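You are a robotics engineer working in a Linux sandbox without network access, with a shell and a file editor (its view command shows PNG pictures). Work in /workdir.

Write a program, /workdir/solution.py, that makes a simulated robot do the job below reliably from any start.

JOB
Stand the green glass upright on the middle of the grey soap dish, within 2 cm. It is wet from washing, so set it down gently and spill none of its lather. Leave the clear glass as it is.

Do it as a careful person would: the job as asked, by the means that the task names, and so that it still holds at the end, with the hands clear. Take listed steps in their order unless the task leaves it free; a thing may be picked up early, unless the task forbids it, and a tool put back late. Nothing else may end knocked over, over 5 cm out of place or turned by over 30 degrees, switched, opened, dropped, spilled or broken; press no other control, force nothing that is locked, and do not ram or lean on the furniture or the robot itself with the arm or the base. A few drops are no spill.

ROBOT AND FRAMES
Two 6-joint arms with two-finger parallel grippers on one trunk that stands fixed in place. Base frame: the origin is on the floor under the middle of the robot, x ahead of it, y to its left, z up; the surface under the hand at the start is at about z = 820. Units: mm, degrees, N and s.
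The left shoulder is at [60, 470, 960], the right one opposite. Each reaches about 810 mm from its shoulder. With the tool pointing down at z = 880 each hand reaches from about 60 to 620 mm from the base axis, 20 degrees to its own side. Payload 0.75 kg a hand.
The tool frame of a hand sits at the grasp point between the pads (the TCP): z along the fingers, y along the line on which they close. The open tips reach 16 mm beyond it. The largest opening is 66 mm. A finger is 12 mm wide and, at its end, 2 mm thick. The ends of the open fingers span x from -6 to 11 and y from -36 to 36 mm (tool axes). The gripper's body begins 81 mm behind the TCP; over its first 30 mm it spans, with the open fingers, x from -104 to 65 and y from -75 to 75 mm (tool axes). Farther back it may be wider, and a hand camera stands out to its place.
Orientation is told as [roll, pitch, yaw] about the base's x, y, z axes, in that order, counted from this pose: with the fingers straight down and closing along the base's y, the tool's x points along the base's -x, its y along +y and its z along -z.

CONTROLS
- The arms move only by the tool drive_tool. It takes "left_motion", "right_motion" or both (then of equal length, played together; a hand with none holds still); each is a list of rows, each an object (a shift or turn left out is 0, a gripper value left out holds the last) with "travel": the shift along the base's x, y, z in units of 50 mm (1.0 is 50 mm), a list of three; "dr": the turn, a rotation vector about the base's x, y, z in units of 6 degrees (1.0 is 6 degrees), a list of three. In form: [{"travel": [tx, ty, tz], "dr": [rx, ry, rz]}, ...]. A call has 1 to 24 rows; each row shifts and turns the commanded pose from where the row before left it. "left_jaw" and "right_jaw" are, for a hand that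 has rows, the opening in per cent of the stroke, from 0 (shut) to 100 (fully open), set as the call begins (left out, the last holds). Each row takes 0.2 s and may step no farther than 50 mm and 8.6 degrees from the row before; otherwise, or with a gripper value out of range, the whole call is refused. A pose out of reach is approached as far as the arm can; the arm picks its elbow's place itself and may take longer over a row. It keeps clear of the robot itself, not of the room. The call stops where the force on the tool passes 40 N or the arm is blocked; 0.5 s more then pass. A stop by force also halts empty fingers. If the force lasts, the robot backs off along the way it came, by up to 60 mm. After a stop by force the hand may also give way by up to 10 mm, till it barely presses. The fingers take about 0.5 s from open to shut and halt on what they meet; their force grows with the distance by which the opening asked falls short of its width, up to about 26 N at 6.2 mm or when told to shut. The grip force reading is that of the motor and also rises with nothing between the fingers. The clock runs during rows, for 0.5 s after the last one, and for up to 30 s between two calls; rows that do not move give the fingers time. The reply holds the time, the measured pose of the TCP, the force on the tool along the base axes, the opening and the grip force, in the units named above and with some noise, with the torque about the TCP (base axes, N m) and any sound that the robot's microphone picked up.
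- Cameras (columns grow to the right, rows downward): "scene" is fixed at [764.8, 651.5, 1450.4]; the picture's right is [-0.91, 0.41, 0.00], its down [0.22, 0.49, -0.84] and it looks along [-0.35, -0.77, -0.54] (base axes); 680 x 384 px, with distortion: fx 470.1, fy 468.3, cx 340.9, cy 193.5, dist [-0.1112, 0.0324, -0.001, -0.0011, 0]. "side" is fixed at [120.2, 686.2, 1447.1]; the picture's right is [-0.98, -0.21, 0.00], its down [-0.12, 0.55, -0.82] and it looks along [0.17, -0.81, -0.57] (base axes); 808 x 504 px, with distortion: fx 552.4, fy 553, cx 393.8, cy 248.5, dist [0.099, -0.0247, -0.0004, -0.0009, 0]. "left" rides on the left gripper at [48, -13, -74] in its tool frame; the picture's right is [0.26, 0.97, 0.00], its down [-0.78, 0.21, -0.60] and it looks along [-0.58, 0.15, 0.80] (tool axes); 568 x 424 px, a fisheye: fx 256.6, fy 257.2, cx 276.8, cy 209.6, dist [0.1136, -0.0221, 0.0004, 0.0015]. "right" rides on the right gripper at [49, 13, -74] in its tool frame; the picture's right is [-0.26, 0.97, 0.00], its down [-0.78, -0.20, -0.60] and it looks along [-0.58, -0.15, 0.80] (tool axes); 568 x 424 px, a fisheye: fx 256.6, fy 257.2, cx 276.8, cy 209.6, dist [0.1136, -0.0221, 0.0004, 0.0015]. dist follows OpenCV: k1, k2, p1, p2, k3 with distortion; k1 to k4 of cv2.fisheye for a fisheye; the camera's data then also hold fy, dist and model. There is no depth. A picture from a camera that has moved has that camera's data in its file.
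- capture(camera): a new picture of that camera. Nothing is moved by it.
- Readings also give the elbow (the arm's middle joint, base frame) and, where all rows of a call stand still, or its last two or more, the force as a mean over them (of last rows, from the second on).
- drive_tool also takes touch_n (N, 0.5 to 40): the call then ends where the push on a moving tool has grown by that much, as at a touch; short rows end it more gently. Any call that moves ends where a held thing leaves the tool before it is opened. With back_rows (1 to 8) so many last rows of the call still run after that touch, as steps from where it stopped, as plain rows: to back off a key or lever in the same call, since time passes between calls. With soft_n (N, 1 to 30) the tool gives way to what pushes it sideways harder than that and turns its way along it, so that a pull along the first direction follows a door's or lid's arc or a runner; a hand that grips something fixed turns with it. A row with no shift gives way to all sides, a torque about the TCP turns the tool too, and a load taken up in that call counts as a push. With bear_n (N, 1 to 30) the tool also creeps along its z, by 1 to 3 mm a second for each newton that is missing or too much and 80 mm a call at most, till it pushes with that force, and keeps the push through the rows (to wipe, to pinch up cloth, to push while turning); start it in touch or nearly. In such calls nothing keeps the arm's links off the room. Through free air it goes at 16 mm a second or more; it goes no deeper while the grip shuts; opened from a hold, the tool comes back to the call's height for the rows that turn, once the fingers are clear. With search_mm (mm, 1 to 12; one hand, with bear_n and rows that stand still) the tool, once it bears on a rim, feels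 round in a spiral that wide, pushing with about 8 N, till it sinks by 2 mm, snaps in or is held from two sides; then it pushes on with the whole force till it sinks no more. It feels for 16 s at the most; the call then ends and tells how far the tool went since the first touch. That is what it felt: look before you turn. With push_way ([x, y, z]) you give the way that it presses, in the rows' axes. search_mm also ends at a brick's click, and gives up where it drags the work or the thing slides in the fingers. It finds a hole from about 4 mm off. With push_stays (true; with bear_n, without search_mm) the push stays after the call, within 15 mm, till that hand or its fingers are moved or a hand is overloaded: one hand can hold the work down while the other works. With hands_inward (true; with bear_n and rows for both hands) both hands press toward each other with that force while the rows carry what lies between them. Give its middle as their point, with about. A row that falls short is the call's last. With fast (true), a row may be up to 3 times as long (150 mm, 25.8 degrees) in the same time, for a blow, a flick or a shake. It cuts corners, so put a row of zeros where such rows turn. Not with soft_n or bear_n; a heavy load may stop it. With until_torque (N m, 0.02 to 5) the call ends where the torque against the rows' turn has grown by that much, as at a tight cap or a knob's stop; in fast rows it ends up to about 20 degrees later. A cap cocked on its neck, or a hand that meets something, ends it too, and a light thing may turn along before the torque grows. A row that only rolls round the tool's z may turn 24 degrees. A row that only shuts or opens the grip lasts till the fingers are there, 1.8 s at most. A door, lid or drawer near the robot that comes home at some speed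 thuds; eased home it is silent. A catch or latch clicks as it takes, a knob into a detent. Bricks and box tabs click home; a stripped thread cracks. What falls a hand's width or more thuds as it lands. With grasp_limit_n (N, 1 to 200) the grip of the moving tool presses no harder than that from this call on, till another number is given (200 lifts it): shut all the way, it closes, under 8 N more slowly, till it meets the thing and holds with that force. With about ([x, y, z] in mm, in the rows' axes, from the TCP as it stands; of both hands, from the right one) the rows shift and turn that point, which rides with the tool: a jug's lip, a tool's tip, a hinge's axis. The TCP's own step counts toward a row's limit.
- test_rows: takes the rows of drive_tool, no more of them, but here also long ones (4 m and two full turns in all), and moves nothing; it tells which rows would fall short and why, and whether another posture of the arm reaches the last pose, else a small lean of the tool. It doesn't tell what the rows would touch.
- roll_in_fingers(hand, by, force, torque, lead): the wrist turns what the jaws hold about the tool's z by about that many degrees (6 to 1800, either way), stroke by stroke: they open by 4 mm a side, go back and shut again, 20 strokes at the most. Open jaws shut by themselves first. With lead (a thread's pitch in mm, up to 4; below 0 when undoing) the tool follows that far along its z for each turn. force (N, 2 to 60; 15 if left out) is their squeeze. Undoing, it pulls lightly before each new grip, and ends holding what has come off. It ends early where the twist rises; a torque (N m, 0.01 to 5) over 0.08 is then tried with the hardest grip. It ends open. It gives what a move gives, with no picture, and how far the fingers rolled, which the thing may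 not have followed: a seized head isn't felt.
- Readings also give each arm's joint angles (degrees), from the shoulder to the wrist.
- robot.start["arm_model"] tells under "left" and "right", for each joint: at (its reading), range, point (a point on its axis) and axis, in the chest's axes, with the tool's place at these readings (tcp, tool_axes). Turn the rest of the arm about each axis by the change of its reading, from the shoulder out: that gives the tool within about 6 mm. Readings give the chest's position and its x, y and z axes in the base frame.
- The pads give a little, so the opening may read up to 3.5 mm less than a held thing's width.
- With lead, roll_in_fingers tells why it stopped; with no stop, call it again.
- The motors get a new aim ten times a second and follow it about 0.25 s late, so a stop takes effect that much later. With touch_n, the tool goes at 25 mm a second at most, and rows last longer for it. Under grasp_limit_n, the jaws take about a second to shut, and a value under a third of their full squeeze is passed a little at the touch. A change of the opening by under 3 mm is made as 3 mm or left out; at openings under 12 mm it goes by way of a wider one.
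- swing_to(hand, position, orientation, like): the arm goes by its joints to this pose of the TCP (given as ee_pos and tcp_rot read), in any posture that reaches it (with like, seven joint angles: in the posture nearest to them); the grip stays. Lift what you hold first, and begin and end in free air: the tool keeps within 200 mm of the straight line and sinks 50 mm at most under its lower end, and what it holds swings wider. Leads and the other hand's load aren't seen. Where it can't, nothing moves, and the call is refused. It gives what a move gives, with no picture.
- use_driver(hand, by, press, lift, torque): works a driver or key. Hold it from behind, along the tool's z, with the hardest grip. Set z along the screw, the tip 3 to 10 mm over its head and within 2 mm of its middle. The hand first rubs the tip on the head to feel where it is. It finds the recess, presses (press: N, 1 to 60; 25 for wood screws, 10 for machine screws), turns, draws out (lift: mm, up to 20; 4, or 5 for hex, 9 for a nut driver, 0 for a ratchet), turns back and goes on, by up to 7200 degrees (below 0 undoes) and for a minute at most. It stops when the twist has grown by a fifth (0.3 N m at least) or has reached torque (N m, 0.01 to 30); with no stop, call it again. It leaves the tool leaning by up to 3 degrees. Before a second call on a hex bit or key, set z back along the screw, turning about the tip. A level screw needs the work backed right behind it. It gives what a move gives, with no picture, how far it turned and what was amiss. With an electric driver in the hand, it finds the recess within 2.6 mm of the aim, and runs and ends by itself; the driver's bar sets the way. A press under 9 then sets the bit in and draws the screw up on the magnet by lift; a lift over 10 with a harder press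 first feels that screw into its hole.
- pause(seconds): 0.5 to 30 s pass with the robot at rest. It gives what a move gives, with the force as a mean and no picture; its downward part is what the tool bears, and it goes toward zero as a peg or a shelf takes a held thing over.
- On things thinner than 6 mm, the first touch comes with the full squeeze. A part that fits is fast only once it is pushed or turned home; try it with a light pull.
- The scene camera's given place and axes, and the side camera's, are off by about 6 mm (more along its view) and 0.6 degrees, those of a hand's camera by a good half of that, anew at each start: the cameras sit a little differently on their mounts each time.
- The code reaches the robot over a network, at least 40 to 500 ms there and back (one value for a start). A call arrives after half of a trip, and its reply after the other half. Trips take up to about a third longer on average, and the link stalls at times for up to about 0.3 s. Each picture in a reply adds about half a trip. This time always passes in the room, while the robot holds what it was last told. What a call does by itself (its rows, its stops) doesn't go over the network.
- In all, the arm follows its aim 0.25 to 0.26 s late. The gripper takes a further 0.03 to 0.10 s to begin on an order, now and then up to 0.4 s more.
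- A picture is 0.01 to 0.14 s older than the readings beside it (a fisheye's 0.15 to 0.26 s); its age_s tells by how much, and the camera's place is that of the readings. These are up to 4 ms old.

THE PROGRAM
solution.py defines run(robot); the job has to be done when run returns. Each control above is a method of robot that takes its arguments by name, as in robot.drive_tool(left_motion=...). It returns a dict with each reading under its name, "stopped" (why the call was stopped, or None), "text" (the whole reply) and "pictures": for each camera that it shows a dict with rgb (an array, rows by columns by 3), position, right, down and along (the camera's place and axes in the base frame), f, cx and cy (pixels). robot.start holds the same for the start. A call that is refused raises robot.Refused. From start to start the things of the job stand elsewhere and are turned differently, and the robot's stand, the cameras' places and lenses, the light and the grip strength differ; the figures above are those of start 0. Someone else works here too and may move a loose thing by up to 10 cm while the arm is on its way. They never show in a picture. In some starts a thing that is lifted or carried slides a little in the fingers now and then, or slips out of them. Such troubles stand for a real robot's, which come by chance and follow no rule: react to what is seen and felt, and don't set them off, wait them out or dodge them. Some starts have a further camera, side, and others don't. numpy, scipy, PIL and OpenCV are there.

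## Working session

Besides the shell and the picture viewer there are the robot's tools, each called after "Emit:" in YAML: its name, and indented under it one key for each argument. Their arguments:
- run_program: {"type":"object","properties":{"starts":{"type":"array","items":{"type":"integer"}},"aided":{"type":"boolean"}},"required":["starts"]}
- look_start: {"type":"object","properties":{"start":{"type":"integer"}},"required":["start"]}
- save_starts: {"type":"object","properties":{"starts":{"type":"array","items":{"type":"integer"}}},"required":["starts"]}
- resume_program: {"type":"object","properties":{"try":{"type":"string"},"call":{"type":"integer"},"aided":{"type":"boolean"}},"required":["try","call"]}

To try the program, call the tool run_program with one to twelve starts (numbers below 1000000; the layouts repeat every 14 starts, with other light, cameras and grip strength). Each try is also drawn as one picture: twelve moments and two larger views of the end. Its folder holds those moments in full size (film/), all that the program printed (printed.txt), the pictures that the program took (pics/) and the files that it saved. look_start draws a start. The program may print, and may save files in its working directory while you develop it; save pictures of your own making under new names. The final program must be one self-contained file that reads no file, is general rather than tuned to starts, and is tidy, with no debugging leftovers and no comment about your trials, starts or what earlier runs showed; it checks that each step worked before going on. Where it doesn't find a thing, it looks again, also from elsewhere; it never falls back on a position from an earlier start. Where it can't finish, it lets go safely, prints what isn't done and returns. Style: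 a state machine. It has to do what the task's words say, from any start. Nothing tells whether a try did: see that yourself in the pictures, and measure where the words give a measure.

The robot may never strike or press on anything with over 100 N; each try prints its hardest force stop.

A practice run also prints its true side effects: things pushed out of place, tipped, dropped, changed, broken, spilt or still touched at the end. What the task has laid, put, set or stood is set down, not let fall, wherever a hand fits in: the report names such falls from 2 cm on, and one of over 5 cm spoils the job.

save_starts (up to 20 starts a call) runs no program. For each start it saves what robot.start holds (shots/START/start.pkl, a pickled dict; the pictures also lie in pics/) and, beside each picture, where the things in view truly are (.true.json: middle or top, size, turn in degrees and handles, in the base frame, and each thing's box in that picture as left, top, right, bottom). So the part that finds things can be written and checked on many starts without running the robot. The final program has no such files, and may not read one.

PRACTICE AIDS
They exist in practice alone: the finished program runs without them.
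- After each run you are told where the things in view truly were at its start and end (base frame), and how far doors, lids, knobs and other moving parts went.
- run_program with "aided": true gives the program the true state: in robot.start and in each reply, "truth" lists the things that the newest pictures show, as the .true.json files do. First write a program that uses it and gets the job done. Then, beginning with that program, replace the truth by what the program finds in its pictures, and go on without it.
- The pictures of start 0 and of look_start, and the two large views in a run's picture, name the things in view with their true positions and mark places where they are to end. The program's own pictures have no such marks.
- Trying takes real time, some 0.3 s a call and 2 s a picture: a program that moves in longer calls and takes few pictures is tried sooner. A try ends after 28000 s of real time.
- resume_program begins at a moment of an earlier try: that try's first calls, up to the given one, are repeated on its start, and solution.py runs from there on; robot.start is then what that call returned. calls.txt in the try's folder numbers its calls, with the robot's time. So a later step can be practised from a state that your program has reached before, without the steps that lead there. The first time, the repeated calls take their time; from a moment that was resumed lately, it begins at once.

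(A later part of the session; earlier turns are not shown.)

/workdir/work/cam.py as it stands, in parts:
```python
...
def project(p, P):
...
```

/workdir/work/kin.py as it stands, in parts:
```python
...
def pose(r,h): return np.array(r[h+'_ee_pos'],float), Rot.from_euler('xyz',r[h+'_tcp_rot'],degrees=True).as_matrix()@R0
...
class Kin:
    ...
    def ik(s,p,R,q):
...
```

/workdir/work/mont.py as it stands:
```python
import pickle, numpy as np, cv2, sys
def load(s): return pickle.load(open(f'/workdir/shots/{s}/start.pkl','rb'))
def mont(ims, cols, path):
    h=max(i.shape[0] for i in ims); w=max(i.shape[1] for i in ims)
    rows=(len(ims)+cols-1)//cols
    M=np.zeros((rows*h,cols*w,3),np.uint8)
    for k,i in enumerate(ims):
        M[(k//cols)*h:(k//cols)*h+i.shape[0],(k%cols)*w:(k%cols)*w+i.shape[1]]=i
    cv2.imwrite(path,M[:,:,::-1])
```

View /workdir/work/o.png

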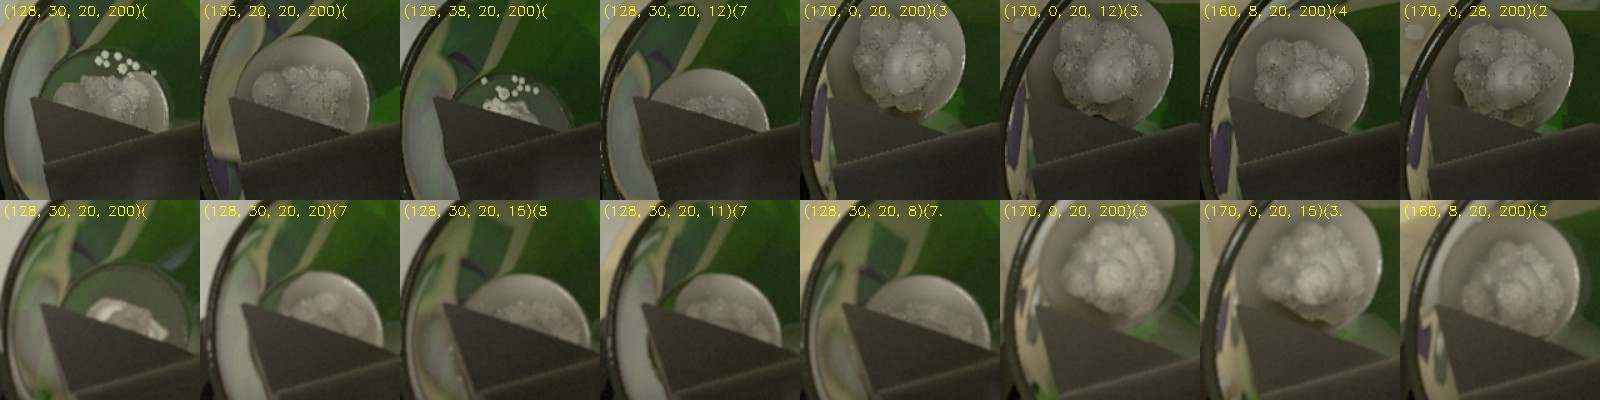

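```bash
cd /workdir; python3 -c "
import sys,glob; sys.path.insert(0,'work')
from kin import *; import pickle
np.set_printoptions(precision=1,suppress=True,linewidth=200)
st,log=pickle.load(open('runs/011_start1/log.pkl','rb'))
K=Kin(st,'right')
for i,l in enumerate(log):
    if l[3]['stopped']:
        for m in log[i-2:i+3]:
            if m[0]=='move': r=m[3]; print(r['time_s'],m[2][0],r['right_ee_pos'],r['right_joint angles'],r['right_contact_force'],r['right_gripper_width'],r['stopped'])
        print()
for d in ['006_start5','006_start12','007_start8','010_start5','010_start12','011_start12','011_start1']:
    st,log=pickle.load(open(f'runs/{d}/log.pkl','rb')); K=Kin(st,'right'); qp=None; E=[];S=[]
    for l in log:
        if l[0]!='move': continue
        r=l[3]
        if r['stopped']: break
        q=np.array(r['right_joint angles'])[J]; qc,_=K.ik(*l[2],q)
        if qp is not None: E.append(q-qc); S.append(np.where(abs(q-qp)>0.8,np.sign(q-qp),0)*(r['right_gripper_width']>20))
        qp=q
    E=np.array(E);S=np.array(S)
    import warnings; warnings.simplefilter('ignore')
    P=np.array([np.median(E[S[:,j]>0,j]) for j in range(6)]); N=np.array([np.median(E[S[:,j]<0,j]) for j in range(6)])
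    print(d,st['right_tcp_rot'],'mid',(P+N)/2,'half',np.round((N-P)/2,2).tolist())
"
```

```text
128.2 [ 672.5 -393.4  913.8] [669.2, -396.6, 899.9] [7.3, 57.0, 0.0, 28.5, -1.2, 85.7, 99.4] [-25.3, -3.6, -4.6] 3.6 None
136.5 [ 673.  -392.9  868.5] [669.3, -396.0, 888.8] [7.3, 56.8, 0.0, 31.0, -1.3, 83.5, 99.3] [-13.6, -1.3, -3.3] 3.6 stopped in row 5 (right hand): the force on the tool passed its limit at 40 N (the readings are from after the stop); the commanded pose is now the measured one
138.6 [ 673.  -392.9  868.5] [668.2, -396.2, 885.8] [7.3, 56.8, 0.0, 31.5, -1.3, 83.3, 99.3] [3.0, 0.3, -0.4] 33.6 None
140.4 [ 666.  -392.2  936.4] [665.7, -397.1, 964.2] [7.4, 59.0, 0.0, 12.2, -1.4, 97.7, 98.7] [0.0, -1.0, 3.1] 33.6 None

149.8 [ 675.6 -386.4  875.2] [670.9, -387.7, 896.3] [6.1, 55.2, 0.0, 33.0, 4.9, 81.3, 107.1] [-36.0, -3.1, -6.0] 4.4 None
158.9 [ 678.9 -386.8  868.6] [671.7, -388.4, 872.0] [6.1, 54.9, 0.0, 38.2, 5.0, 76.1, 106.9] [-26.4, -2.2, -5.2] 4.4 stopped in row 9 (right hand): the force on the tool passed its limit at 40 N (the readings are from after the stop); the commanded pose is now the measured one
161.3 [ 678.9 -386.8  868.6] [671.6, -388.5, 871.8] [6.1, 55.0, 0.0, 38.1, 5.0, 76.1, 106.9] [8.8, 0.8, 1.5] 32.8 None
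163.4 [ 667.5 -393.9  942. ] [660.7, -393.4, 924.4] [5.7, 53.0, 0.0, 31.6, 4.9, 86.4, 107.3] [-1.2, 0.6, -7.9] 32.8 None

006_start5 [-0.5, 0.3, 0.1] mid [-0.5  1.6 -0.9  1.6  1.9 -0.9] half [0.18, 1.27, 0.39, 0.14, 0.16, 0.93]
006_start12 [-0.3, 0.4, 0.1] mid [-0.4  1.5 -0.8  1.9  1.6 -1.6] half [0.12, 1.31, 0.38, -0.03, 0.2, 0.3]
007_start8 [-0.4, 0.4, 0.1] mid [ nan  2.3 -1.7  0.7  nan  nan] half [nan, 1.77, 0.51, 0.13, nan, nan]
010_start5 [-0.5, 0.3, 0.1] mid [ 0.4  0.9  0.2 -1.9  0.4  2. ] half [0.16, 1.33, 0.63, 0.41, 0.2, 0.88]
010_start12 [-0.3, 0.4, 0.1] mid [ 0.4  1.  -0.2 -2.1  0.9  2.2] half [0.19, 1.24, 0.47, 0.48, 0.52, 0.97]
011_start12 [-0.3, 0.4, 0.1] mid [ 0.4  0.6  0.3 -2.6  0.5  2.3] half [0.22, 1.32, 0.71, 0.02, 0.21, -0.09]
011_start1 [-0.4, 0.4, 0.1] mid [ 0.3  1.   0.  -2.   0.6  2.1] half [0.18, 1.43, 0.63, 0.57, 0.18, 0.83]
```

Emit:
save_starts:
  starts: [20,21,22,23,24,25,26,27,28,29,30,31,32,33,34,35,36,37,38,39]

```text
shots/20: start.pkl, pics/000_scene.true.json, pics/000_right.true.json, pics/000_left.true.json, pics/000_side.true.json
shots/21: start.pkl, pics/000_scene.true.json, pics/000_right.true.json, pics/000_left.true.json, pics/000_side.true.json
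shots/22: start.pkl, pics/000_scene.true.json, pics/000_right.true.json, pics/000_left.true.json, pics/000_side.true.json
shots/23: start.pkl, pics/000_scene.true.json, pics/000_right.true.json, pics/000_left.true.json, pics/000_side.true.json
shots/24: start.pkl, pics/000_scene.true.json, pics/000_right.true.json, pics/000_left.true.json, pics/000_side.true.json
shots/25: start.pkl, pics/000_scene.true.json, pics/000_right.true.json, pics/000_left.true.json, pics/000_side.true.json
shots/26: start.pkl, pics/000_scene.true.json, pics/000_right.true.json, pics/000_left.true.json, pics/000_side.true.json
shots/27: start.pkl, pics/000_scene.true.json, pics/000_right.true.json, pics/000_left.true.json, pics/000_side.true.json
shots/28: start.pkl, pics/000_scene.true.json, pics/000_right.true.json, pics/000_left.true.json, pics/000_side.true.json
shots/29: start.pkl, pics/000_scene.true.json, pics/000_right.true.json, pics/000_left.true.json, pics/000_side.true.json
shots/30: start.pkl, pics/000_scene.true.json, pics/000_right.true.json, pics/000_left.true.json, pics/000_side.true.json
shots/31: start.pkl, pics/000_scene.true.json, pics/000_right.true.json, pics/000_left.true.json, pics/000_side.true.json
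shots/32: start.pkl, pics/000_scene.true.json, pics/000_right.true.json, pics/000_left.true.json, pics/000_side.true.json
shots/33: start.pkl, pics/000_scene.true.json, pics/000_right.true.json, pics/000_left.true.json, pics/000_side.true.json
shots/34: start.pkl, pics/000_scene.true.json, pics/000_right.true.json, pics/000_left.true.json, pics/000_side.true.json
shots/35: start.pkl, pics/000_scene.true.json, pics/000_right.true.json, pics/000_left.true.json, pics/000_side.true.json
shots/36: start.pkl, pics/000_scene.true.json, pics/000_right.true.json, pics/000_left.true.json, pics/000_side.true.json
shots/37: start.pkl, pics/000_scene.true.json, pics/000_right.true.json, pics/000_left.true.json, pics/000_side.true.json
shots/38: start.pkl, pics/000_scene.true.json, pics/000_right.true.json, pics/000_left.true.json, pics/000_side.true.json
shots/39: start.pkl, pics/000_scene.true.json, pics/000_right.true.json, pics/000_left.true.json, pics/000_side.true.json
```

Emit:
save_starts:
  starts: [40,41,42,43,44,45,46,47,48,49,50,51,52,53,54,55,56,57,58,59]

```text
shots/40: start.pkl, pics/000_scene.true.json, pics/000_right.true.json, pics/000_left.true.json, pics/000_side.true.json
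shots/41: start.pkl, pics/000_scene.true.json, pics/000_right.true.json, pics/000_left.true.json, pics/000_side.true.json
shots/42: start.pkl, pics/000_scene.true.json, pics/000_right.true.json, pics/000_left.true.json, pics/000_side.true.json
shots/43: start.pkl, pics/000_scene.true.json, pics/000_right.true.json, pics/000_left.true.json, pics/000_side.true.json
shots/44: start.pkl, pics/000_scene.true.json, pics/000_right.true.json, pics/000_left.true.json, pics/000_side.true.json
shots/45: start.pkl, pics/000_scene.true.json, pics/000_right.true.json, pics/000_left.true.json, pics/000_side.true.json
shots/46: start.pkl, pics/000_scene.true.json, pics/000_right.true.json, pics/000_left.true.json, pics/000_side.true.json
shots/47: start.pkl, pics/000_scene.true.json, pics/000_right.true.json, pics/000_left.true.json, pics/000_side.true.json
shots/48: start.pkl, pics/000_scene.true.json, pics/000_right.true.json, pics/000_left.true.json, pics/000_side.true.json
shots/49: start.pkl, pics/000_scene.true.json, pics/000_right.true.json, pics/000_left.true.json, pics/000_side.true.json
shots/50: start.pkl, pics/000_scene.true.json, pics/000_right.true.json, pics/000_left.true.json, pics/000_side.true.json
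shots/51: start.pkl, pics/000_scene.true.json, pics/000_right.true.json, pics/000_left.true.json, pics/000_side.true.json
shots/52: start.pkl, pics/000_scene.true.json, pics/000_right.true.json, pics/000_left.true.json, pics/000_side.true.json
shots/53: start.pkl, pics/000_scene.true.json, pics/000_right.true.json, pics/000_left.true.json, pics/000_side.true.json
shots/54: start.pkl, pics/000_scene.true.json, pics/000_right.true.json, pics/000_left.true.json, pics/000_side.true.json
shots/55: start.pkl, pics/000_scene.true.json, pics/000_right.true.json, pics/000_left.true.json, pics/000_side.true.json
shots/56: start.pkl, pics/000_scene.true.json, pics/000_right.true.json, pics/000_left.true.json, pics/000_side.true.json
shots/57: start.pkl, pics/000_scene.true.json, pics/000_right.true.json, pics/000_left.true.json, pics/000_side.true.json
shots/58: start.pkl, pics/000_scene.true.json, pics/000_right.true.json, pics/000_left.true.json, pics/000_side.true.json
shots/59: start.pkl, pics/000_scene.true.json, pics/000_right.true.json, pics/000_left.true.json, pics/000_side.true.json
```

```bash
cd /workdir; python3 -c "
import sys,glob,json; sys.path.insert(0,'work')
from mont import *; from cam import *; from kin import *
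np.set_printoptions(precision=2,suppress=True,linewidth=200)
print([s for s in range(60) if 'side' not in load(s)['pictures']])
M={'left':[],'right':[]}; C={c:[] for c in ('scene','side','left','right')}
for s in range(60):
    d=load(s)
    for h in M:
        p,R=pose(d,h); c=d['pictures'][h]
        M[h].append(np.r_[R.T@(c['position']-p),R.T@c['along'],c['f'],c['cx'],c['cy']])
    for c,p in d['pictures'].items():
        uv=project(p,np.array([[470,y,820.] for y in range(-60,60,10)]+[[640,y,820.] for y in range(200,300,10)]+[[430,y,820.] for y in range(-550,-350,20)]))
        im=cv2.blur(p['rgb'],(5,5)).astype(float); ok=(uv[:,0]>0)&(uv[:,1]>0)&(uv[:,0]<im.shape[1]-1)&(uv[:,1]<im.shape[0]-1)
        v=im[uv[ok,1].astype(int),uv[ok,0].astype(int)]; v=v[v.mean(1)>=np.percentile(v.mean(1),60)] if len(v) else v
        if len(v): v=np.median(v,0); C[c].append([v[1],v[0]/v[1],v[2]/v[1]])
for h in M: print(h,np.min(M[h],0),np.max(M[h],0),sep='\n')
for c in C: print(c,np.percentile(C[c],[0,10,50,90,100],axis=0).T.tolist().__repr__()[:0],np.percentile(C[c],[0,10,50,90,100],axis=0).T)
"
```

```text
[]
left
[ 47.75 -13.89 -74.61  -0.58   0.15   0.8  256.6  276.8  209.6 ]
[ 50.29 -11.67 -73.58  -0.57   0.16   0.8  256.6  276.8  209.6 ]
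right
[ 47.26  12.41 -74.37  -0.58  -0.15   0.8  256.6  276.8  209.6 ]
[ 49.36  13.53 -72.36  -0.58  -0.15   0.8  256.6  276.8  209.6 ]
scene  [[ 72.   114.6  140.75 157.1  185.  ]
 [  0.98   1.04   1.07   1.11   1.16]
 [  0.66   0.71   0.74   0.78   0.8 ]]
side  [[ 97.   117.   135.5  152.1  162.  ]
 [  1.01   1.03   1.07   1.12   1.19]
 [  0.7    0.72   0.74   0.77   0.8 ]]
left  [[121.   139.8  158.5  184.   228.  ]
 [  1.     1.03   1.07   1.11   1.16]
 [  0.7    0.72   0.76   0.82   0.84]]
right  [[ 21.5   53.4  145.5  182.6  212.  ]
 [  0.97   1.04   1.08   1.14   1.3 ]
 [  0.59   0.67   0.74   0.77   0.9 ]]
```

```bash
cd /workdir; ls . work runs; cat work/kin.py work/arm.py work/cam.py work/mont.py work/show.py
```

```text
.:
pics
runs
shots
solution.py
start0
work

runs:
002_start1
003_start1
004_start1
005_start1
006_start12
006_start5
007_start12
007_start5
007_start8
008_start12
009_start12
010_start12
010_start5
011_start1
011_start12

work:
arm.py
cam.py
crop.png
crop.py
kin.py
liq.py
m_left.png
m_right.png
m_scene.png
m_side.png
mont.py
o.png
show.py
import numpy as np
from scipy.spatial.transform import Rotation as Rot
R0=np.diag([-1.,1,-1])
def pose(r,h): return np.array(r[h+'_ee_pos'],float), Rot.from_euler('xyz',r[h+'_tcp_rot'],degrees=True).as_matrix()@R0
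def ori(yaw,tilt,roll=0):
    return Rot.from_euler('z',yaw,degrees=True).as_matrix()@Rot.from_euler('y',-tilt,degrees=True).as_matrix()@R0@Rot.from_euler('z',roll,degrees=True).as_matrix()
J=[0,1,3,4,5,6]
class Kin:
    def __init__(s,start,h):
        m=start['arm_model'][h]; c=np.array(start['chest position'])
        s.at=np.array(m['at'])[J]; s.pt=np.array(m['point'])[J]+c; s.ax=np.array(m['axis'])[J]; s.ax/=np.linalg.norm(s.ax,axis=1)[:,None]
        s.rng=np.array(m['range'])[J]; s.tcp=np.array(m['tcp'])+c; s.R=Rot.from_matrix(np.array(m['tool_axes']).T).as_matrix()
    def fk(s,q,jac=False):
        A=np.eye(3); b=np.zeros(3); axs=[]; pts=[]
        for i in range(6):
            axs.append(A@s.ax[i]); pts.append(A@s.pt[i]+b)
            T=Rot.from_rotvec(s.ax[i]*np.radians(q[i]-s.at[i])).as_matrix()
            b=b+A@(s.pt[i]-T@s.pt[i]); A=A@T
        p=A@s.tcp+b; R=A@s.R
        if not jac: return p,R
        axs=np.array(axs); Jm=np.vstack([np.cross(axs,p-np.array(pts)).T*np.pi/180,axs.T])
        return p,R,Jm
    def ik(s,p,R,q):
        q=np.array(q,float); W=np.array([1,1,1,3,3,3.])
        for _ in range(60):
            p1,R1,Jm=s.fk(q,True)
            e=np.r_[p-p1,Rot.from_matrix(R@R1.T).as_rotvec(degrees=True)]*W
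            if np.linalg.norm(e)<0.01: break
            Jm=Jm*W[:,None]; d=np.linalg.solve(Jm.T@Jm+1e-3*np.eye(6),Jm.T@e)
            q+=d/max(1,np.abs(d).max()/15)
        return q,np.linalg.norm(e)
VERB=False
HALF=np.array([0.2,1.25,0.45,0.2,0.3,0.2])
def rv(R): return Rot.from_matrix(R).as_rotvec(degrees=True)
def rot(v): return Rot.from_rotvec(v,degrees=True).as_matrix()
class Arm:
    def __init__(s,robot,h,log):
        s.robot=robot; s.h=h; s.K=Kin(robot.start,h); s.log=log
        s.read(robot.start); s.cmd=(s.p.copy(),s.R.copy()); s.qc=s.q.copy(); s.mid=np.zeros(6)
    def read(s,r):
        s.r=r; s.p,s.R=pose(r,s.h); s.q,_=s.K.ik(s.p,s.R,np.array(r[s.h+'_joint angles'])[J]); s.w=r[s.h+'_gripper_width']
    def send(s,poses,**kw):
        rows=[]; p0,R0_=s.cmd
        for p,R in poses:
            d=p-p0; w=rv(R@R0_.T); k=int(max(1,np.ceil(max(np.linalg.norm(d)/48,np.linalg.norm(w)/8.3))))
            rows+=[{'travel':list(d/50/k),'dr':list(w/6/k)}]*k; p0,R0_=p,R
        r=s.robot.drive_tool(**{s.h+'_motion':rows},**kw); s.cmd=(p0,R0_); s.read(r); s.log.append(('move',s.h,s.cmd,r)); return r
    def go(s,p,R,step=20,astep=4,**kw):
        d=p-s.p; w=rv(R@s.R.T); n=int(min(21,max(1,np.ceil(max(np.linalg.norm(d)/step,np.linalg.norm(w)/astep)))))
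        q=s.q.copy(); off=s.qc-s.q; poses=[]; sign=np.zeros(6); q0=s.q.copy()
        for i in range(1,n+1):
            qn,e=s.K.ik(s.p+d*i/n,rot(w*i/n)@s.R,q)
            if e>1: print('ik fail',e)
            dq=qn-q; q=qn
            off=np.clip(off+dq*6,s.mid-HALF,s.mid+HALF); sign=np.where(np.abs(dq)>0.03,np.sign(dq),sign)
            poses.append(s.K.fk(q+off))
        s.qc=q+off
        r=s.send(poses,**kw)
        o=s.qc-s.q; moved=(np.abs(s.q-q0)>0.25)&(sign!=0)&(np.abs(off-s.mid)>HALF*0.99)
        s.mid=np.where(moved,o-sign*HALF,np.clip(s.mid,o-HALF,o+HALF))
        if VERB: print(s.h,'go err',np.round(s.p-p,1),np.round(rv(s.R@R.T),1),'mid',np.round(s.mid,1),r['stopped'] or '')
        return r
    def settle(s,p,R,tol=1.5,n=4,**kw):
        for i in range(n):
            s.go(p,R,**kw)
            if np.linalg.norm(s.p-p)<tol and np.linalg.norm(rv(s.R@R.T))<1: break
    def jaw(s,v,n=3,**kw):
        return s.send([s.cmd]*n,**{s.h+'_jaw':v},**kw)
def pinch(c,az,tilt,side,depth=14,slope=9,r=40):
    """az: outward direction of the wall; side +1: tool y points outward"""
    u=np.array([np.cos(np.radians(az)),np.sin(np.radians(az)),0]); up=np.array([0,0,1.])
    a=np.radians(slope); n=u*np.cos(a)-up*np.sin(a); dn=-(up*np.cos(a)+u*np.sin(a)); t=np.cross(u,up)
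    z=dn*np.cos(np.radians(tilt))+t*np.sin(np.radians(tilt)); y=n*side
    return np.array(c)+u*r+dn*depth, np.column_stack([np.cross(y,z),y,z])
def solve(a,p,R):
    sh=a.K.pt[1]; w=p-200*R[:,2]-sh; az=np.degrees(np.arctan2(w[1],w[0]))*a.K.ax[0][2]
    q,e=a.K.ik(p,R,[az,30,60,0,60,0])
    q[5]=(q[5]+180)%360-180
    ok=e<0.5 and np.all(q>a.K.rng[:,0]+2) and np.all(q<a.K.rng[:,1]-2) and q[2]>22
    return q,ok
def goq(a,qt):
    n=int(np.ceil(np.abs(qt-a.q).max()/5)); q0=a.q.copy(); off=a.mid+np.sign(qt-q0)*HALF
    qs=[q0+(qt-q0)*(i+1)/n+off for i in range(n)]
    for k in range(0,n,12):
        a.send([a.K.fk(q) for q in qs[k:k+12]])
    a.qc=qs[-1]
import numpy as np, cv2
def project(p, P):
    P=np.asarray(P,float); d=P-np.asarray(p['position'])
    x=d@np.asarray(p['right']); y=d@np.asarray(p['down']); z=d@np.asarray(p['along'])
    k=p['dist']
    if p['model']=='fisheye':
        r=np.hypot(x,y)+1e-9; th=np.arctan2(r,z); t2=th*th
        td=th*(1+t2*(k[0]+t2*(k[1]+t2*(k[2]+t2*k[3]))))
        u=x/r*td; v=y/r*td
    else:
        z=np.where(z>1,z,np.nan)
        a=x/z; b=y/z; r2=a*a+b*b; r2=np.where(r2<1.5,r2,np.nan)
        g=1+r2*(k[0]+r2*(k[1]+r2*k[4]))
        u=a*g+2*k[2]*a*b+k[3]*(r2+2*a*a); v=b*g+k[2]*(r2+2*b*b)+2*k[3]*a*b
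    return np.stack([u*p['f']+p['cx'],v*p['fy']+p['cy']],-1)
def ortho(p,z=820,x0=100,x1=1000,y0=-750,y1=600,step=1.5):
    xs=np.arange(x1,x0,-step); ys=np.arange(y1,y0,-step)
    X,Y=np.meshgrid(xs,ys,indexing='ij')
    uv=np.nan_to_num(project(p,np.stack([X,Y,np.full_like(X,z)],-1)),nan=-10).astype(np.float32)
    im=cv2.remap(p['rgb'],uv[...,0],uv[...,1],cv2.INTER_LINEAR)
    im=(255*(im/255.)**0.7).astype(np.uint8)
    for x in range(x0,x1,100):
        r=int((x1-x)/step); cv2.line(im,(0,r),(im.shape[1],r),(0,255,255),1); cv2.putText(im,str(x),(0,r-2),0,0.4,(255,255,0),1)
    for y in range(-700,y1,100):
        c=int((y1-y)/step); cv2.line(im,(c,0),(c,im.shape[0]),(0,255,255),1); cv2.putText(im,str(y),(c,12),0,0.4,(255,255,0),1)
    return im
import pickle, numpy as np, cv2, sys
def load(s): return pickle.load(open(f'/workdir/shots/{s}/start.pkl','rb'))
def mont(ims, cols, path):
    h=max(i.shape[0] for i in ims); w=max(i.shape[1] for i in ims)
    rows=(len(ims)+cols-1)//cols
    M=np.zeros((rows*h,cols*w,3),np.uint8)
    for k,i in enumerate(ims):
        M[(k//cols)*h:(k//cols)*h+i.shape[0],(k%cols)*w:(k%cols)*w+i.shape[1]]=i
    cv2.imwrite(path,M[:,:,::-1])
import sys; sys.path.insert(0,'/workdir/work')
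from mont import *
import glob
d=sys.argv[1]; cams=sys.argv[2].split(','); sc=float(sys.argv[3]) if len(sys.argv)>3 else 0.7
lo,hi=(int(sys.argv[4]),int(sys.argv[5])) if len(sys.argv)>5 else (1,9999)
ims=[]
for f in sorted(glob.glob(glob.glob(f'/workdir/runs/{d}*')[0]+'/pics/*.png')):
    n=f.split('/')[-1][:-4]
    if n.split('_')[1] in cams and lo<=int(n.split('_')[0])<=hi:
        im=cv2.imread(f)[:,:,::-1]; im=cv2.resize((255*(im/255.)**0.7).astype(np.uint8),None,fx=sc,fy=sc,interpolation=cv2.INTER_AREA); cv2.putText(im,n,(3,15),0,0.5,(255,255,0),1); ims.append(im)
mont(ims,max(1,int(1700/ims[0].shape[1])),'/workdir/work/o.png')
```

```bash
cd /workdir; sed -n '/^def run/,$p' solution.py; cat shots/0/pics/000_right.true.json | head -80; ls shots/0/pics
```

```text
def run(robot):
    log=[]; Z=np.array([0,0,1.])
    A={h:Arm(robot,h,log) for h in ('left','right')}
    a=A['right']
    def cap(c,tag='',pr=True):
        r=robot.capture(camera=c); log.append(('cap',c,{h:(a.p,a.R,a.w) for h,a in A.items()},r,tag))
        for t in r['truth']:
            if t['name']=='glass' and t['size'][2]==75:
                G[:]=t['centre']
                if pr: print('  ',tag,t['centre'][2],'tilt',t['tilt'],'in hand',np.round(a.R.T@(G-a.p)),'w',a.w,a.r['right_gripper_force'])
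        return r
    G=np.array([t for t in robot.start['truth'] if t['name']=='glass' and t['size'][2]==75][0]['centre'])
    V={667:[(128,30,20,f) for f in (200,20,15,11,8)]+[(170,0,20,200),(170,0,20,15),(160,8,20,200)],686:[(128,30,20,200),(135,20,20,200),(125,38,20,200),(128,30,20,12),(170,0,20,200),(170,0,20,12),(160,8,20,200),(170,0,28,200)]}[int(G[0])]
    try:
        for k,(az,tilt,depth,f) in enumerate(V):
            p,R=pinch([G[0],G[1],895],az+8,tilt,-1,r=38,depth=depth)
            q,ok=solve(a,p-R[:,2]*60,R)
            tag=str((az,tilt,depth,f))
            if not ok: continue
            if k==0: a.jaw(55,1); goq(a,q)
            a.settle(p-R[:,2]*60,R,n=2)
            a.settle(p,R,step=10,n=2)
            a.jaw(0,9,grasp_limit_n=f); w0=a.w; h0=np.round(a.R.T@(G-a.p))
            a.go(p+25*Z,R,step=5); w1=(a.w,a.r['right_gripper_force'])
            a.read(robot.pause(seconds=6)); cap('right',tag+str((w0,w1)))
            q=a.p.copy()
            a.go(q-(G[2]-857+3)*Z,R,step=3); a.jaw(50,4)
            a.go(a.p-a.R[:,2]*70,a.R,step=10); cap('right','out',False)
    finally:
        pickle.dump((robot.start,log),open('log.pkl','wb'))
{"time_s": 0.0, "things": [{"name": "glass", "centre": [694.0, -426.0, 857.0], "size": [86.0, 84.0, 75.0], "yaw": -161.0, "tilt": 0, "foot_top_z": [820.0, 895.0], "box": [238, 254, 294, 315]}, {"name": "soap dish", "centre": [301.0, 194.0, 832.0], "size": [125.0, 90.0, 24.0], "yaw": -100.0, "tilt": 0, "foot_top_z": [820.0, 844.0]}, {"name": "microfibre cloth", "centre": [534.0, -477.0, 827.0], "corners": [[606.0, -405.0, 823.0], [467.0, -398.0, 821.0], [463.0, -547.0, 838.0], [599.0, -551.0, 821.0]], "top_z": 847.0, "own_corners": [[467.0, -398.0, 821.0], [465.0, -411.0, 823.0], [461.0, -409.0, 827.0], [472.0, -401.0, 831.0]],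 "lies_open": 0.27, "box": [131, 141, 264, 244]}, {"name": "glass", "centre": [685.0, -558.0, 862.0], "size": [80.0, 78.0, 84.0], "yaw": -90.0, "tilt": 0, "foot_top_z": [820.0, 904.0], "box": [179, 265, 217, 327]}, {"name": "notice card", "centre": [477.0, -670.0, 820.0], "size": [50.0, 82.0, 1.0], "yaw": -90.0, "tilt": 0, "foot_top_z": [820.0, 821.0], "box": [69, 174, 114, 223]}, {"name": "white lid", "centre": [585.0, 395.0, 1030.0], "size": [32.0, 32.0, 13.0], "yaw": -60.0, "tilt": 0, "foot_top_z": [1023.0, 1036.0]}, {"name": "water bottle", "centre": [585.0, 395.0, 926.0], "size": [64.0, 64.0, 213.0], "yaw": -60.0, "tilt": 0, "foot_top_z": [820.0, 1033.0]}]}000_left.json
000_left.png
000_left.true.json
000_right.json
000_right.png
000_right.true.json
000_scene.json
000_scene.png
000_scene.true.json
000_side.json
000_side.png
000_side.true.json
```

View /workdir/start0/pics/000_scene.png

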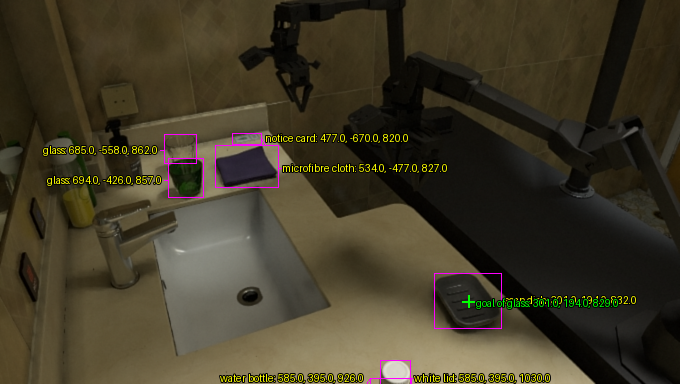

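View /workdir/start0/pics/000_right.png

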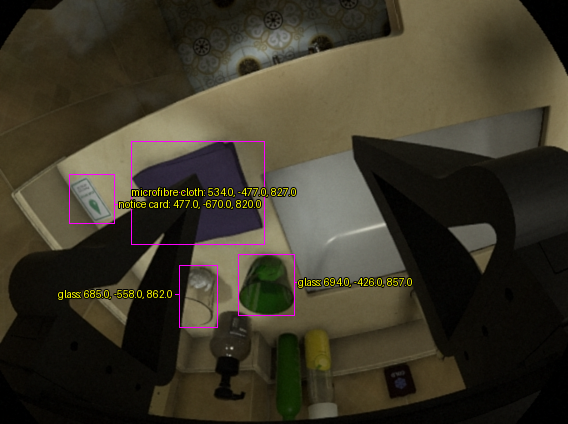

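View /workdir/start0/pics/000_side.png

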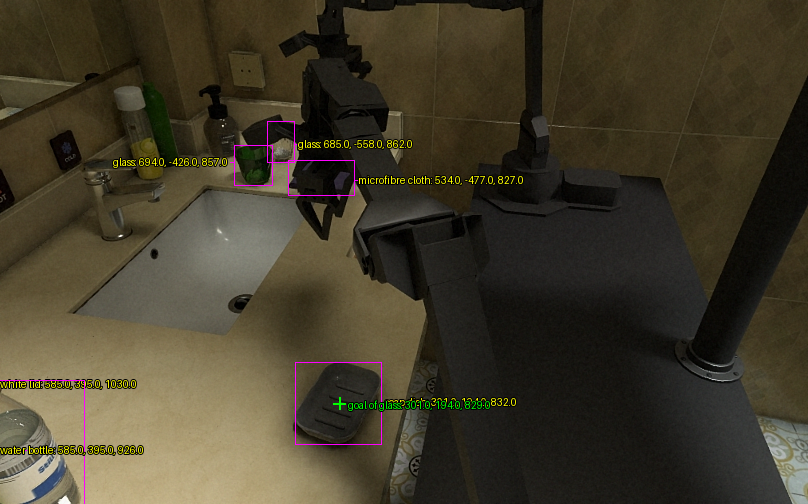

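View /workdir/start0/pics/000_left.png

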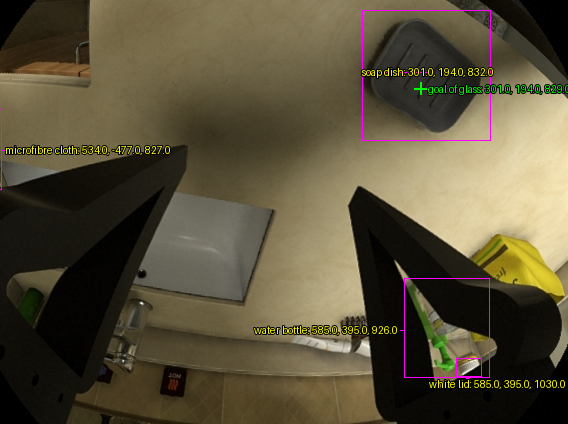

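```bash
cd /workdir/work; cat > vis1.py <<'EOF'
import numpy as np, cv2
from scipy import ndimage
from cam import project
TOP=820.; GH=75.; RIM=42.5; FOOT=29.
UP=np.array([0,0,1.])
def sample(pic,img,P,fill=np.nan):
    uv=np.nan_to_num(project(pic,P),nan=-9).astype(np.float32)
    sh=uv.shape[:-1]; uv=uv.reshape(-1,2)
    out=ndimage.map_coordinates(img,[uv[:,1],uv[:,0]],order=1,cval=fill)
    return out.reshape(sh)
def greenness(pic):
    f=cv2.GaussianBlur(pic['rgb'].astype(np.float32),(0,0),1.0)+6
    return np.log(f[...,1]/np.maximum(f[...,0],f[...,2]))
def glass_score(pic,XY):
    g=np.clip((greenness(pic)-0.05)/0.15,0,1)
    C=np.concatenate([XY,np.full(XY.shape[:-1]+(1,),TOP)],-1)
    d=C+UP*GH/2-np.array(pic['position']); d/=np.linalg.norm(d,axis=-1,keepdims=True)
    h=d*[1,1,0]; h/=np.linalg.norm(h,axis=-1,keepdims=True)+1e-9; s=np.cross(h,UP)
    def ring(z,r,angs):
        a=np.radians(angs)
        return C[...,None,:]+UP*z+r*(np.cos(a)[:,None]*h[...,None,:]+np.sin(a)[:,None]*s[...,None,:])
    ins=np.concatenate([ring(70,33,np.arange(0,360,45)),ring(40,27,np.arange(22,360,45)),ring(12,22,np.arange(90,271,45))],-2)
    out=np.concatenate([ring(82,56,np.arange(-90,91,30)),ring(40,52,np.array([-90,90])),ring(0,46,np.arange(90,271,30))],-2)
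    a=sample(pic,g,ins,0).mean(-1); b=sample(pic,g,out,0).mean(-1)
    return a-b
EOF
cat > t1.py <<'EOF'
from mont import *; from vis1 import *; import json,time
xs=np.arange(250,900,6.); ys=np.arange(-700,500,6.)
XY=np.stack(np.meshgrid(xs,ys,indexing='ij'),-1)
for s in range(0,60,2):
    st=load(s); T=[t for c in ('right','scene','side') for t in json.load(open(f'../shots/{s}/pics/000_{c}.true.json'))['things'] if t['name']=='glass' and t['size'][2]==75][0]['centre']
    o=f'{s} {T[:2]}'; t0=time.time()
    for c in ('right','scene','side','left'):
        S=glass_score(st['pictures'][c],XY)
        d=np.linalg.norm(XY-T[:2],axis=-1); k=np.unravel_index(np.argmax(np.where(d<50,S,-9)),S.shape); k2=np.unravel_index(np.argmax(np.where(d>70,S,-9)),S.shape)
        o+=f' | {c} {S[k]:.2f} {(XY[k]-T[:2]).astype(int)} o {S[k2]:.2f} {XY[k2].astype(int)}'
    print(o)
print(time.time()-t0)
EOF
python t1.py
```

```text
0 [694.0, -426.0] | right 0.97 [36  8] o 0.59 [ 766 -436] | scene 1.00 [6 8] o 0.43 [ 700 -496] | side 0.93 [  6 -10] o 0.39 [ 736 -484] | left 0.00 [-48 -10] o 0.62 [ 892 -442]
2 [704.0, -426.0] | right 0.93 [-10  38] o 0.46 [ 898 -376] | scene 0.96 [-4  2] o 0.32 [ 700 -496] | side 0.96 [ -4 -22] o 0.58 [ 688 -496] | left 0.10 [ -4 -34] o 0.11 [562 410]
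4 [682.0, -403.0] | right 0.95 [48  9] o 0.67 [ 754 -400] | scene 0.99 [-6  9] o 0.30 [ 898 -400] | side 0.79 [ -6 -15] o 0.54 [ 664 -472] | left 0.00 [-48  -9] o 0.35 [652 494]
6 [786.0, -393.0] | right 0.58 [-44 -13] o 0.45 [ 898 -460] | scene 0.95 [ 4 -1] o 0.32 [ 796 -466] | side 0.84 [-2 -7] o 0.42 [724 446] | left 0.00 [-44 -19] o 0.03 [598 404]
8 [673.0, -403.0] | right 0.93 [27 -9] o 0.51 [ 742 -418] | scene 0.97 [  3 -15] o 0.72 [682 458] | side 0.49 [-27 -39] o 0.71 [676 494] | left 0.00 [-45 -21] o 0.47 [694 494]
10 [690.0, -383.0] | right 0.93 [ -8 -17] o 0.49 [ 736 -436] | scene 0.99 [-2  7] o 0.31 [ 682 -454] | side 0.95 [10  7] o 0.40 [ 760 -376] | left 0.00 [-44 -23] o 0.06 [ 718 -184]
12 [667.0, -365.0] | right 0.95 [33 13] o 0.70 [ 742 -364] | scene 0.84 [-9  1] o 0.29 [ 622 -424] | side 0.84 [-9  1] o 0.39 [ 898 -448] | left 0.67 [ 33 -35] o 0.64 [ 718 -418]
14 [694.0, -426.0] | right 0.99 [48  8] o 0.63 [ 766 -424] | scene 0.95 [  0 -10] o 0.30 [ 682 -496] | side 0.93 [12  2] o 0.49 [712 494] | left 0.00 [-48 -10] o 0.19 [ 838 -370]
16 [704.0, -426.0] | right 0.70 [-22  38] o 0.62 [ 658 -370] | scene 0.99 [2 2] o 0.38 [ 712 -496] | side 0.50 [ -4 -46] o 0.27 [ 718 -496] | left 0.00 [-46 -16] o 0.24 [664 446]
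18 [682.0, -403.0] | right 0.97 [30 15] o 0.63 [ 754 -406] | scene 0.96 [ 6 -3] o 0.28 [ 676 -478] | side 1.00 [ 6 -3] o 0.46 [ 706 -472] | left 0.10 [12 45] o 0.36 [652 494]
20 [786.0, -393.0] | right 0.57 [-44  -7] o 0.50 [ 898 -442] | scene 0.96 [  4 -31] o 0.59 [ 796 -466] | side 0.89 [ 4 -7] o 0.33 [748 434] | left 0.01 [10 47] o 0.13 [622 410]
22 [673.0, -403.0] | right 0.92 [ 33 -21] o 0.58 [ 736 -436] | scene 0.97 [3 3] o 0.44 [ 658 -472] | side 0.96 [3 9] o 0.63 [700 494] | left 0.00 [-45 -21] o 0.38 [664 494]
24 [690.0, -383.0] | right 0.96 [-14 -11] o 0.48 [ 898 -430] | scene 1.00 [ 4 43] o 0.61 [ 700 -310] | side 1.00 [  4 -11] o 0.64 [748 452] | left 0.00 [-44 -23] o 0.22 [ 892 -430]
26 [667.0, -365.0] | right 0.97 [45 13] o 0.97 [ 742 -364] | scene 0.96 [ 9 -5] o 0.37 [ 670 -436] | side 0.98 [-3 -5] o 0.30 [ 688 -436] | left 0.00 [-45 -17] o 0.06 [592 458]
28 [694.0, -426.0] | right 0.87 [48  2] o 0.59 [ 766 -436] | scene 0.94 [ 24 -22] o 0.82 [730 452] | side 0.86 [-12   8] o 0.39 [ 898 -448] | left 0.05 [18 26] o 0.27 [ 868 -406]
30 [704.0, -426.0] | right 0.93 [-22  38] o 0.56 [ 658 -370] | scene 0.99 [  2 -10] o 0.54 [ 706 -496] | side 0.96 [2 8] o 0.34 [ 898 -442] | left 0.00 [-46 -16] o 0.02 [574 422]
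32 [682.0, -403.0] | right 0.96 [36  9] o 0.58 [ 754 -400] | scene 0.96 [-6  9] o 0.28 [ 898 -412] | side 0.88 [12  9] o 0.43 [676 494] | left 0.00 [-48  -9] o 0.35 [676 494]
34 [786.0, -393.0] | right 0.61 [-38 -13] o 0.46 [ 898 -448] | scene 0.95 [ 4 11] o 0.19 [ 898 -418] | side 0.91 [22 11] o 0.40 [700 494] | left 0.03 [-38 -19] o 0.11 [628 410]
36 [673.0, -403.0] | right 0.92 [21 -3] o 0.49 [ 760 -442] | scene 0.96 [ 3 -3] o 0.19 [ 664 -478] | side 0.98 [3 9] o 0.40 [724 416] | left 0.10 [-21  45] o 0.37 [694 494]
38 [690.0, -383.0] | right 0.95 [  4 -17] o 0.47 [ 742 -430] | scene 0.99 [-2  1] o 0.40 [ 670 -454] | side 0.98 [16 -5] o 0.68 [742 494] | left 0.00 [-44 -23] o 0.02 [616 482]
40 [667.0, -365.0] | right 0.95 [39  7] o 0.57 [ 742 -364] | scene 0.97 [-21 -17] o 0.56 [ 640 -430] | side 0.50 [ 27 -17] o 0.37 [ 724 -406] | left 0.10 [-15  13] o 0.10 [580 446]
42 [694.0, -426.0] | right 0.90 [30 20] o 0.47 [ 766 -412] | scene 0.96 [-24 -10] o 0.33 [ 892 -484] | side 0.75 [12  2] o 0.43 [706 488] | left 0.00 [-48 -10] o 0.39 [736 482]
44 [704.0, -426.0] | right 0.76 [-28  38] o 0.54 [ 892 -388] | scene 0.97 [-4  8] o 0.30 [ 688 -496] | side 1.00 [ 8 -4] o 0.48 [ 730 -496] | left 0.00 [-46 -16] o 0.04 [520 -40]
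46 [682.0, -403.0] | right 1.00 [36 15] o 0.75 [ 754 -400] | scene 0.40 [-30   9] o 0.82 [670 494] | side 1.00 [-6 -9] o 0.30 [ 670 -472] | left 0.00 [42 15] o 0.32 [664 494]
48 [786.0, -393.0] | right 0.63 [-44  -7] o 0.45 [ 898 -442] | scene 1.00 [28 23] o 0.51 [ 814 -328] | side 0.95 [-8 -1] o 0.33 [ 808 -460] | left 0.00 [-44 -19] o 0.04 [634 488]
50 [673.0, -403.0] | right 0.96 [ 9 -3] o 0.45 [ 742 -430] | scene 0.98 [ 15 -33] o 0.64 [ 688 -472] | side 0.91 [9 3] o 0.45 [676 494] | left 0.00 [-45 -21] o 0.15 [544 446]
52 [690.0, -383.0] | right 0.86 [-14  -5] o 0.42 [ 898 -430] | scene 1.00 [-2 19] o 0.27 [ 688 -310] | side 0.98 [-14  19] o 0.63 [724 464] | left 0.00 [46 13] o 0.14 [628 446]
54 [667.0, -365.0] | right 0.99 [39  1] o 0.57 [ 748 -376] | scene 0.97 [ 3 -5] o 0.29 [ 670 -436] | side 0.88 [9 7] o 0.37 [ 736 -352] | left 0.00 [-45 -17] o 0.15 [580 446]
56 [694.0, -426.0] | right 0.99 [48  8] o 0.62 [ 766 -424] | scene 1.00 [ -6 -22] o 0.91 [676 434] | side 0.86 [6 2] o 0.33 [ 766 -418] | left 0.00 [-48 -10] o 0.15 [640 476]
58 [704.0, -426.0] | right 0.84 [-10  32] o 0.41 [ 898 -400] | scene 0.95 [ 2 -4] o 0.53 [ 700 -496] | side 0.88 [  8 -16] o 0.49 [742 416] | left 0.00 [-46 -16] o 0.02 [436 446]
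0.4611082077026367
```

```bash
cd /workdir/work; for r in 003 005 006_start12 007_start8 008 009 010_start5 011_start1; do echo $r $(ls ../runs/$r*/pics | wc -l); done; python show.py 005 right,left 0.6
```

```text
003 28
005 30
006_start12 56
007_start8 26
008 10
009 16
010_start5 44
011_start1 83
```

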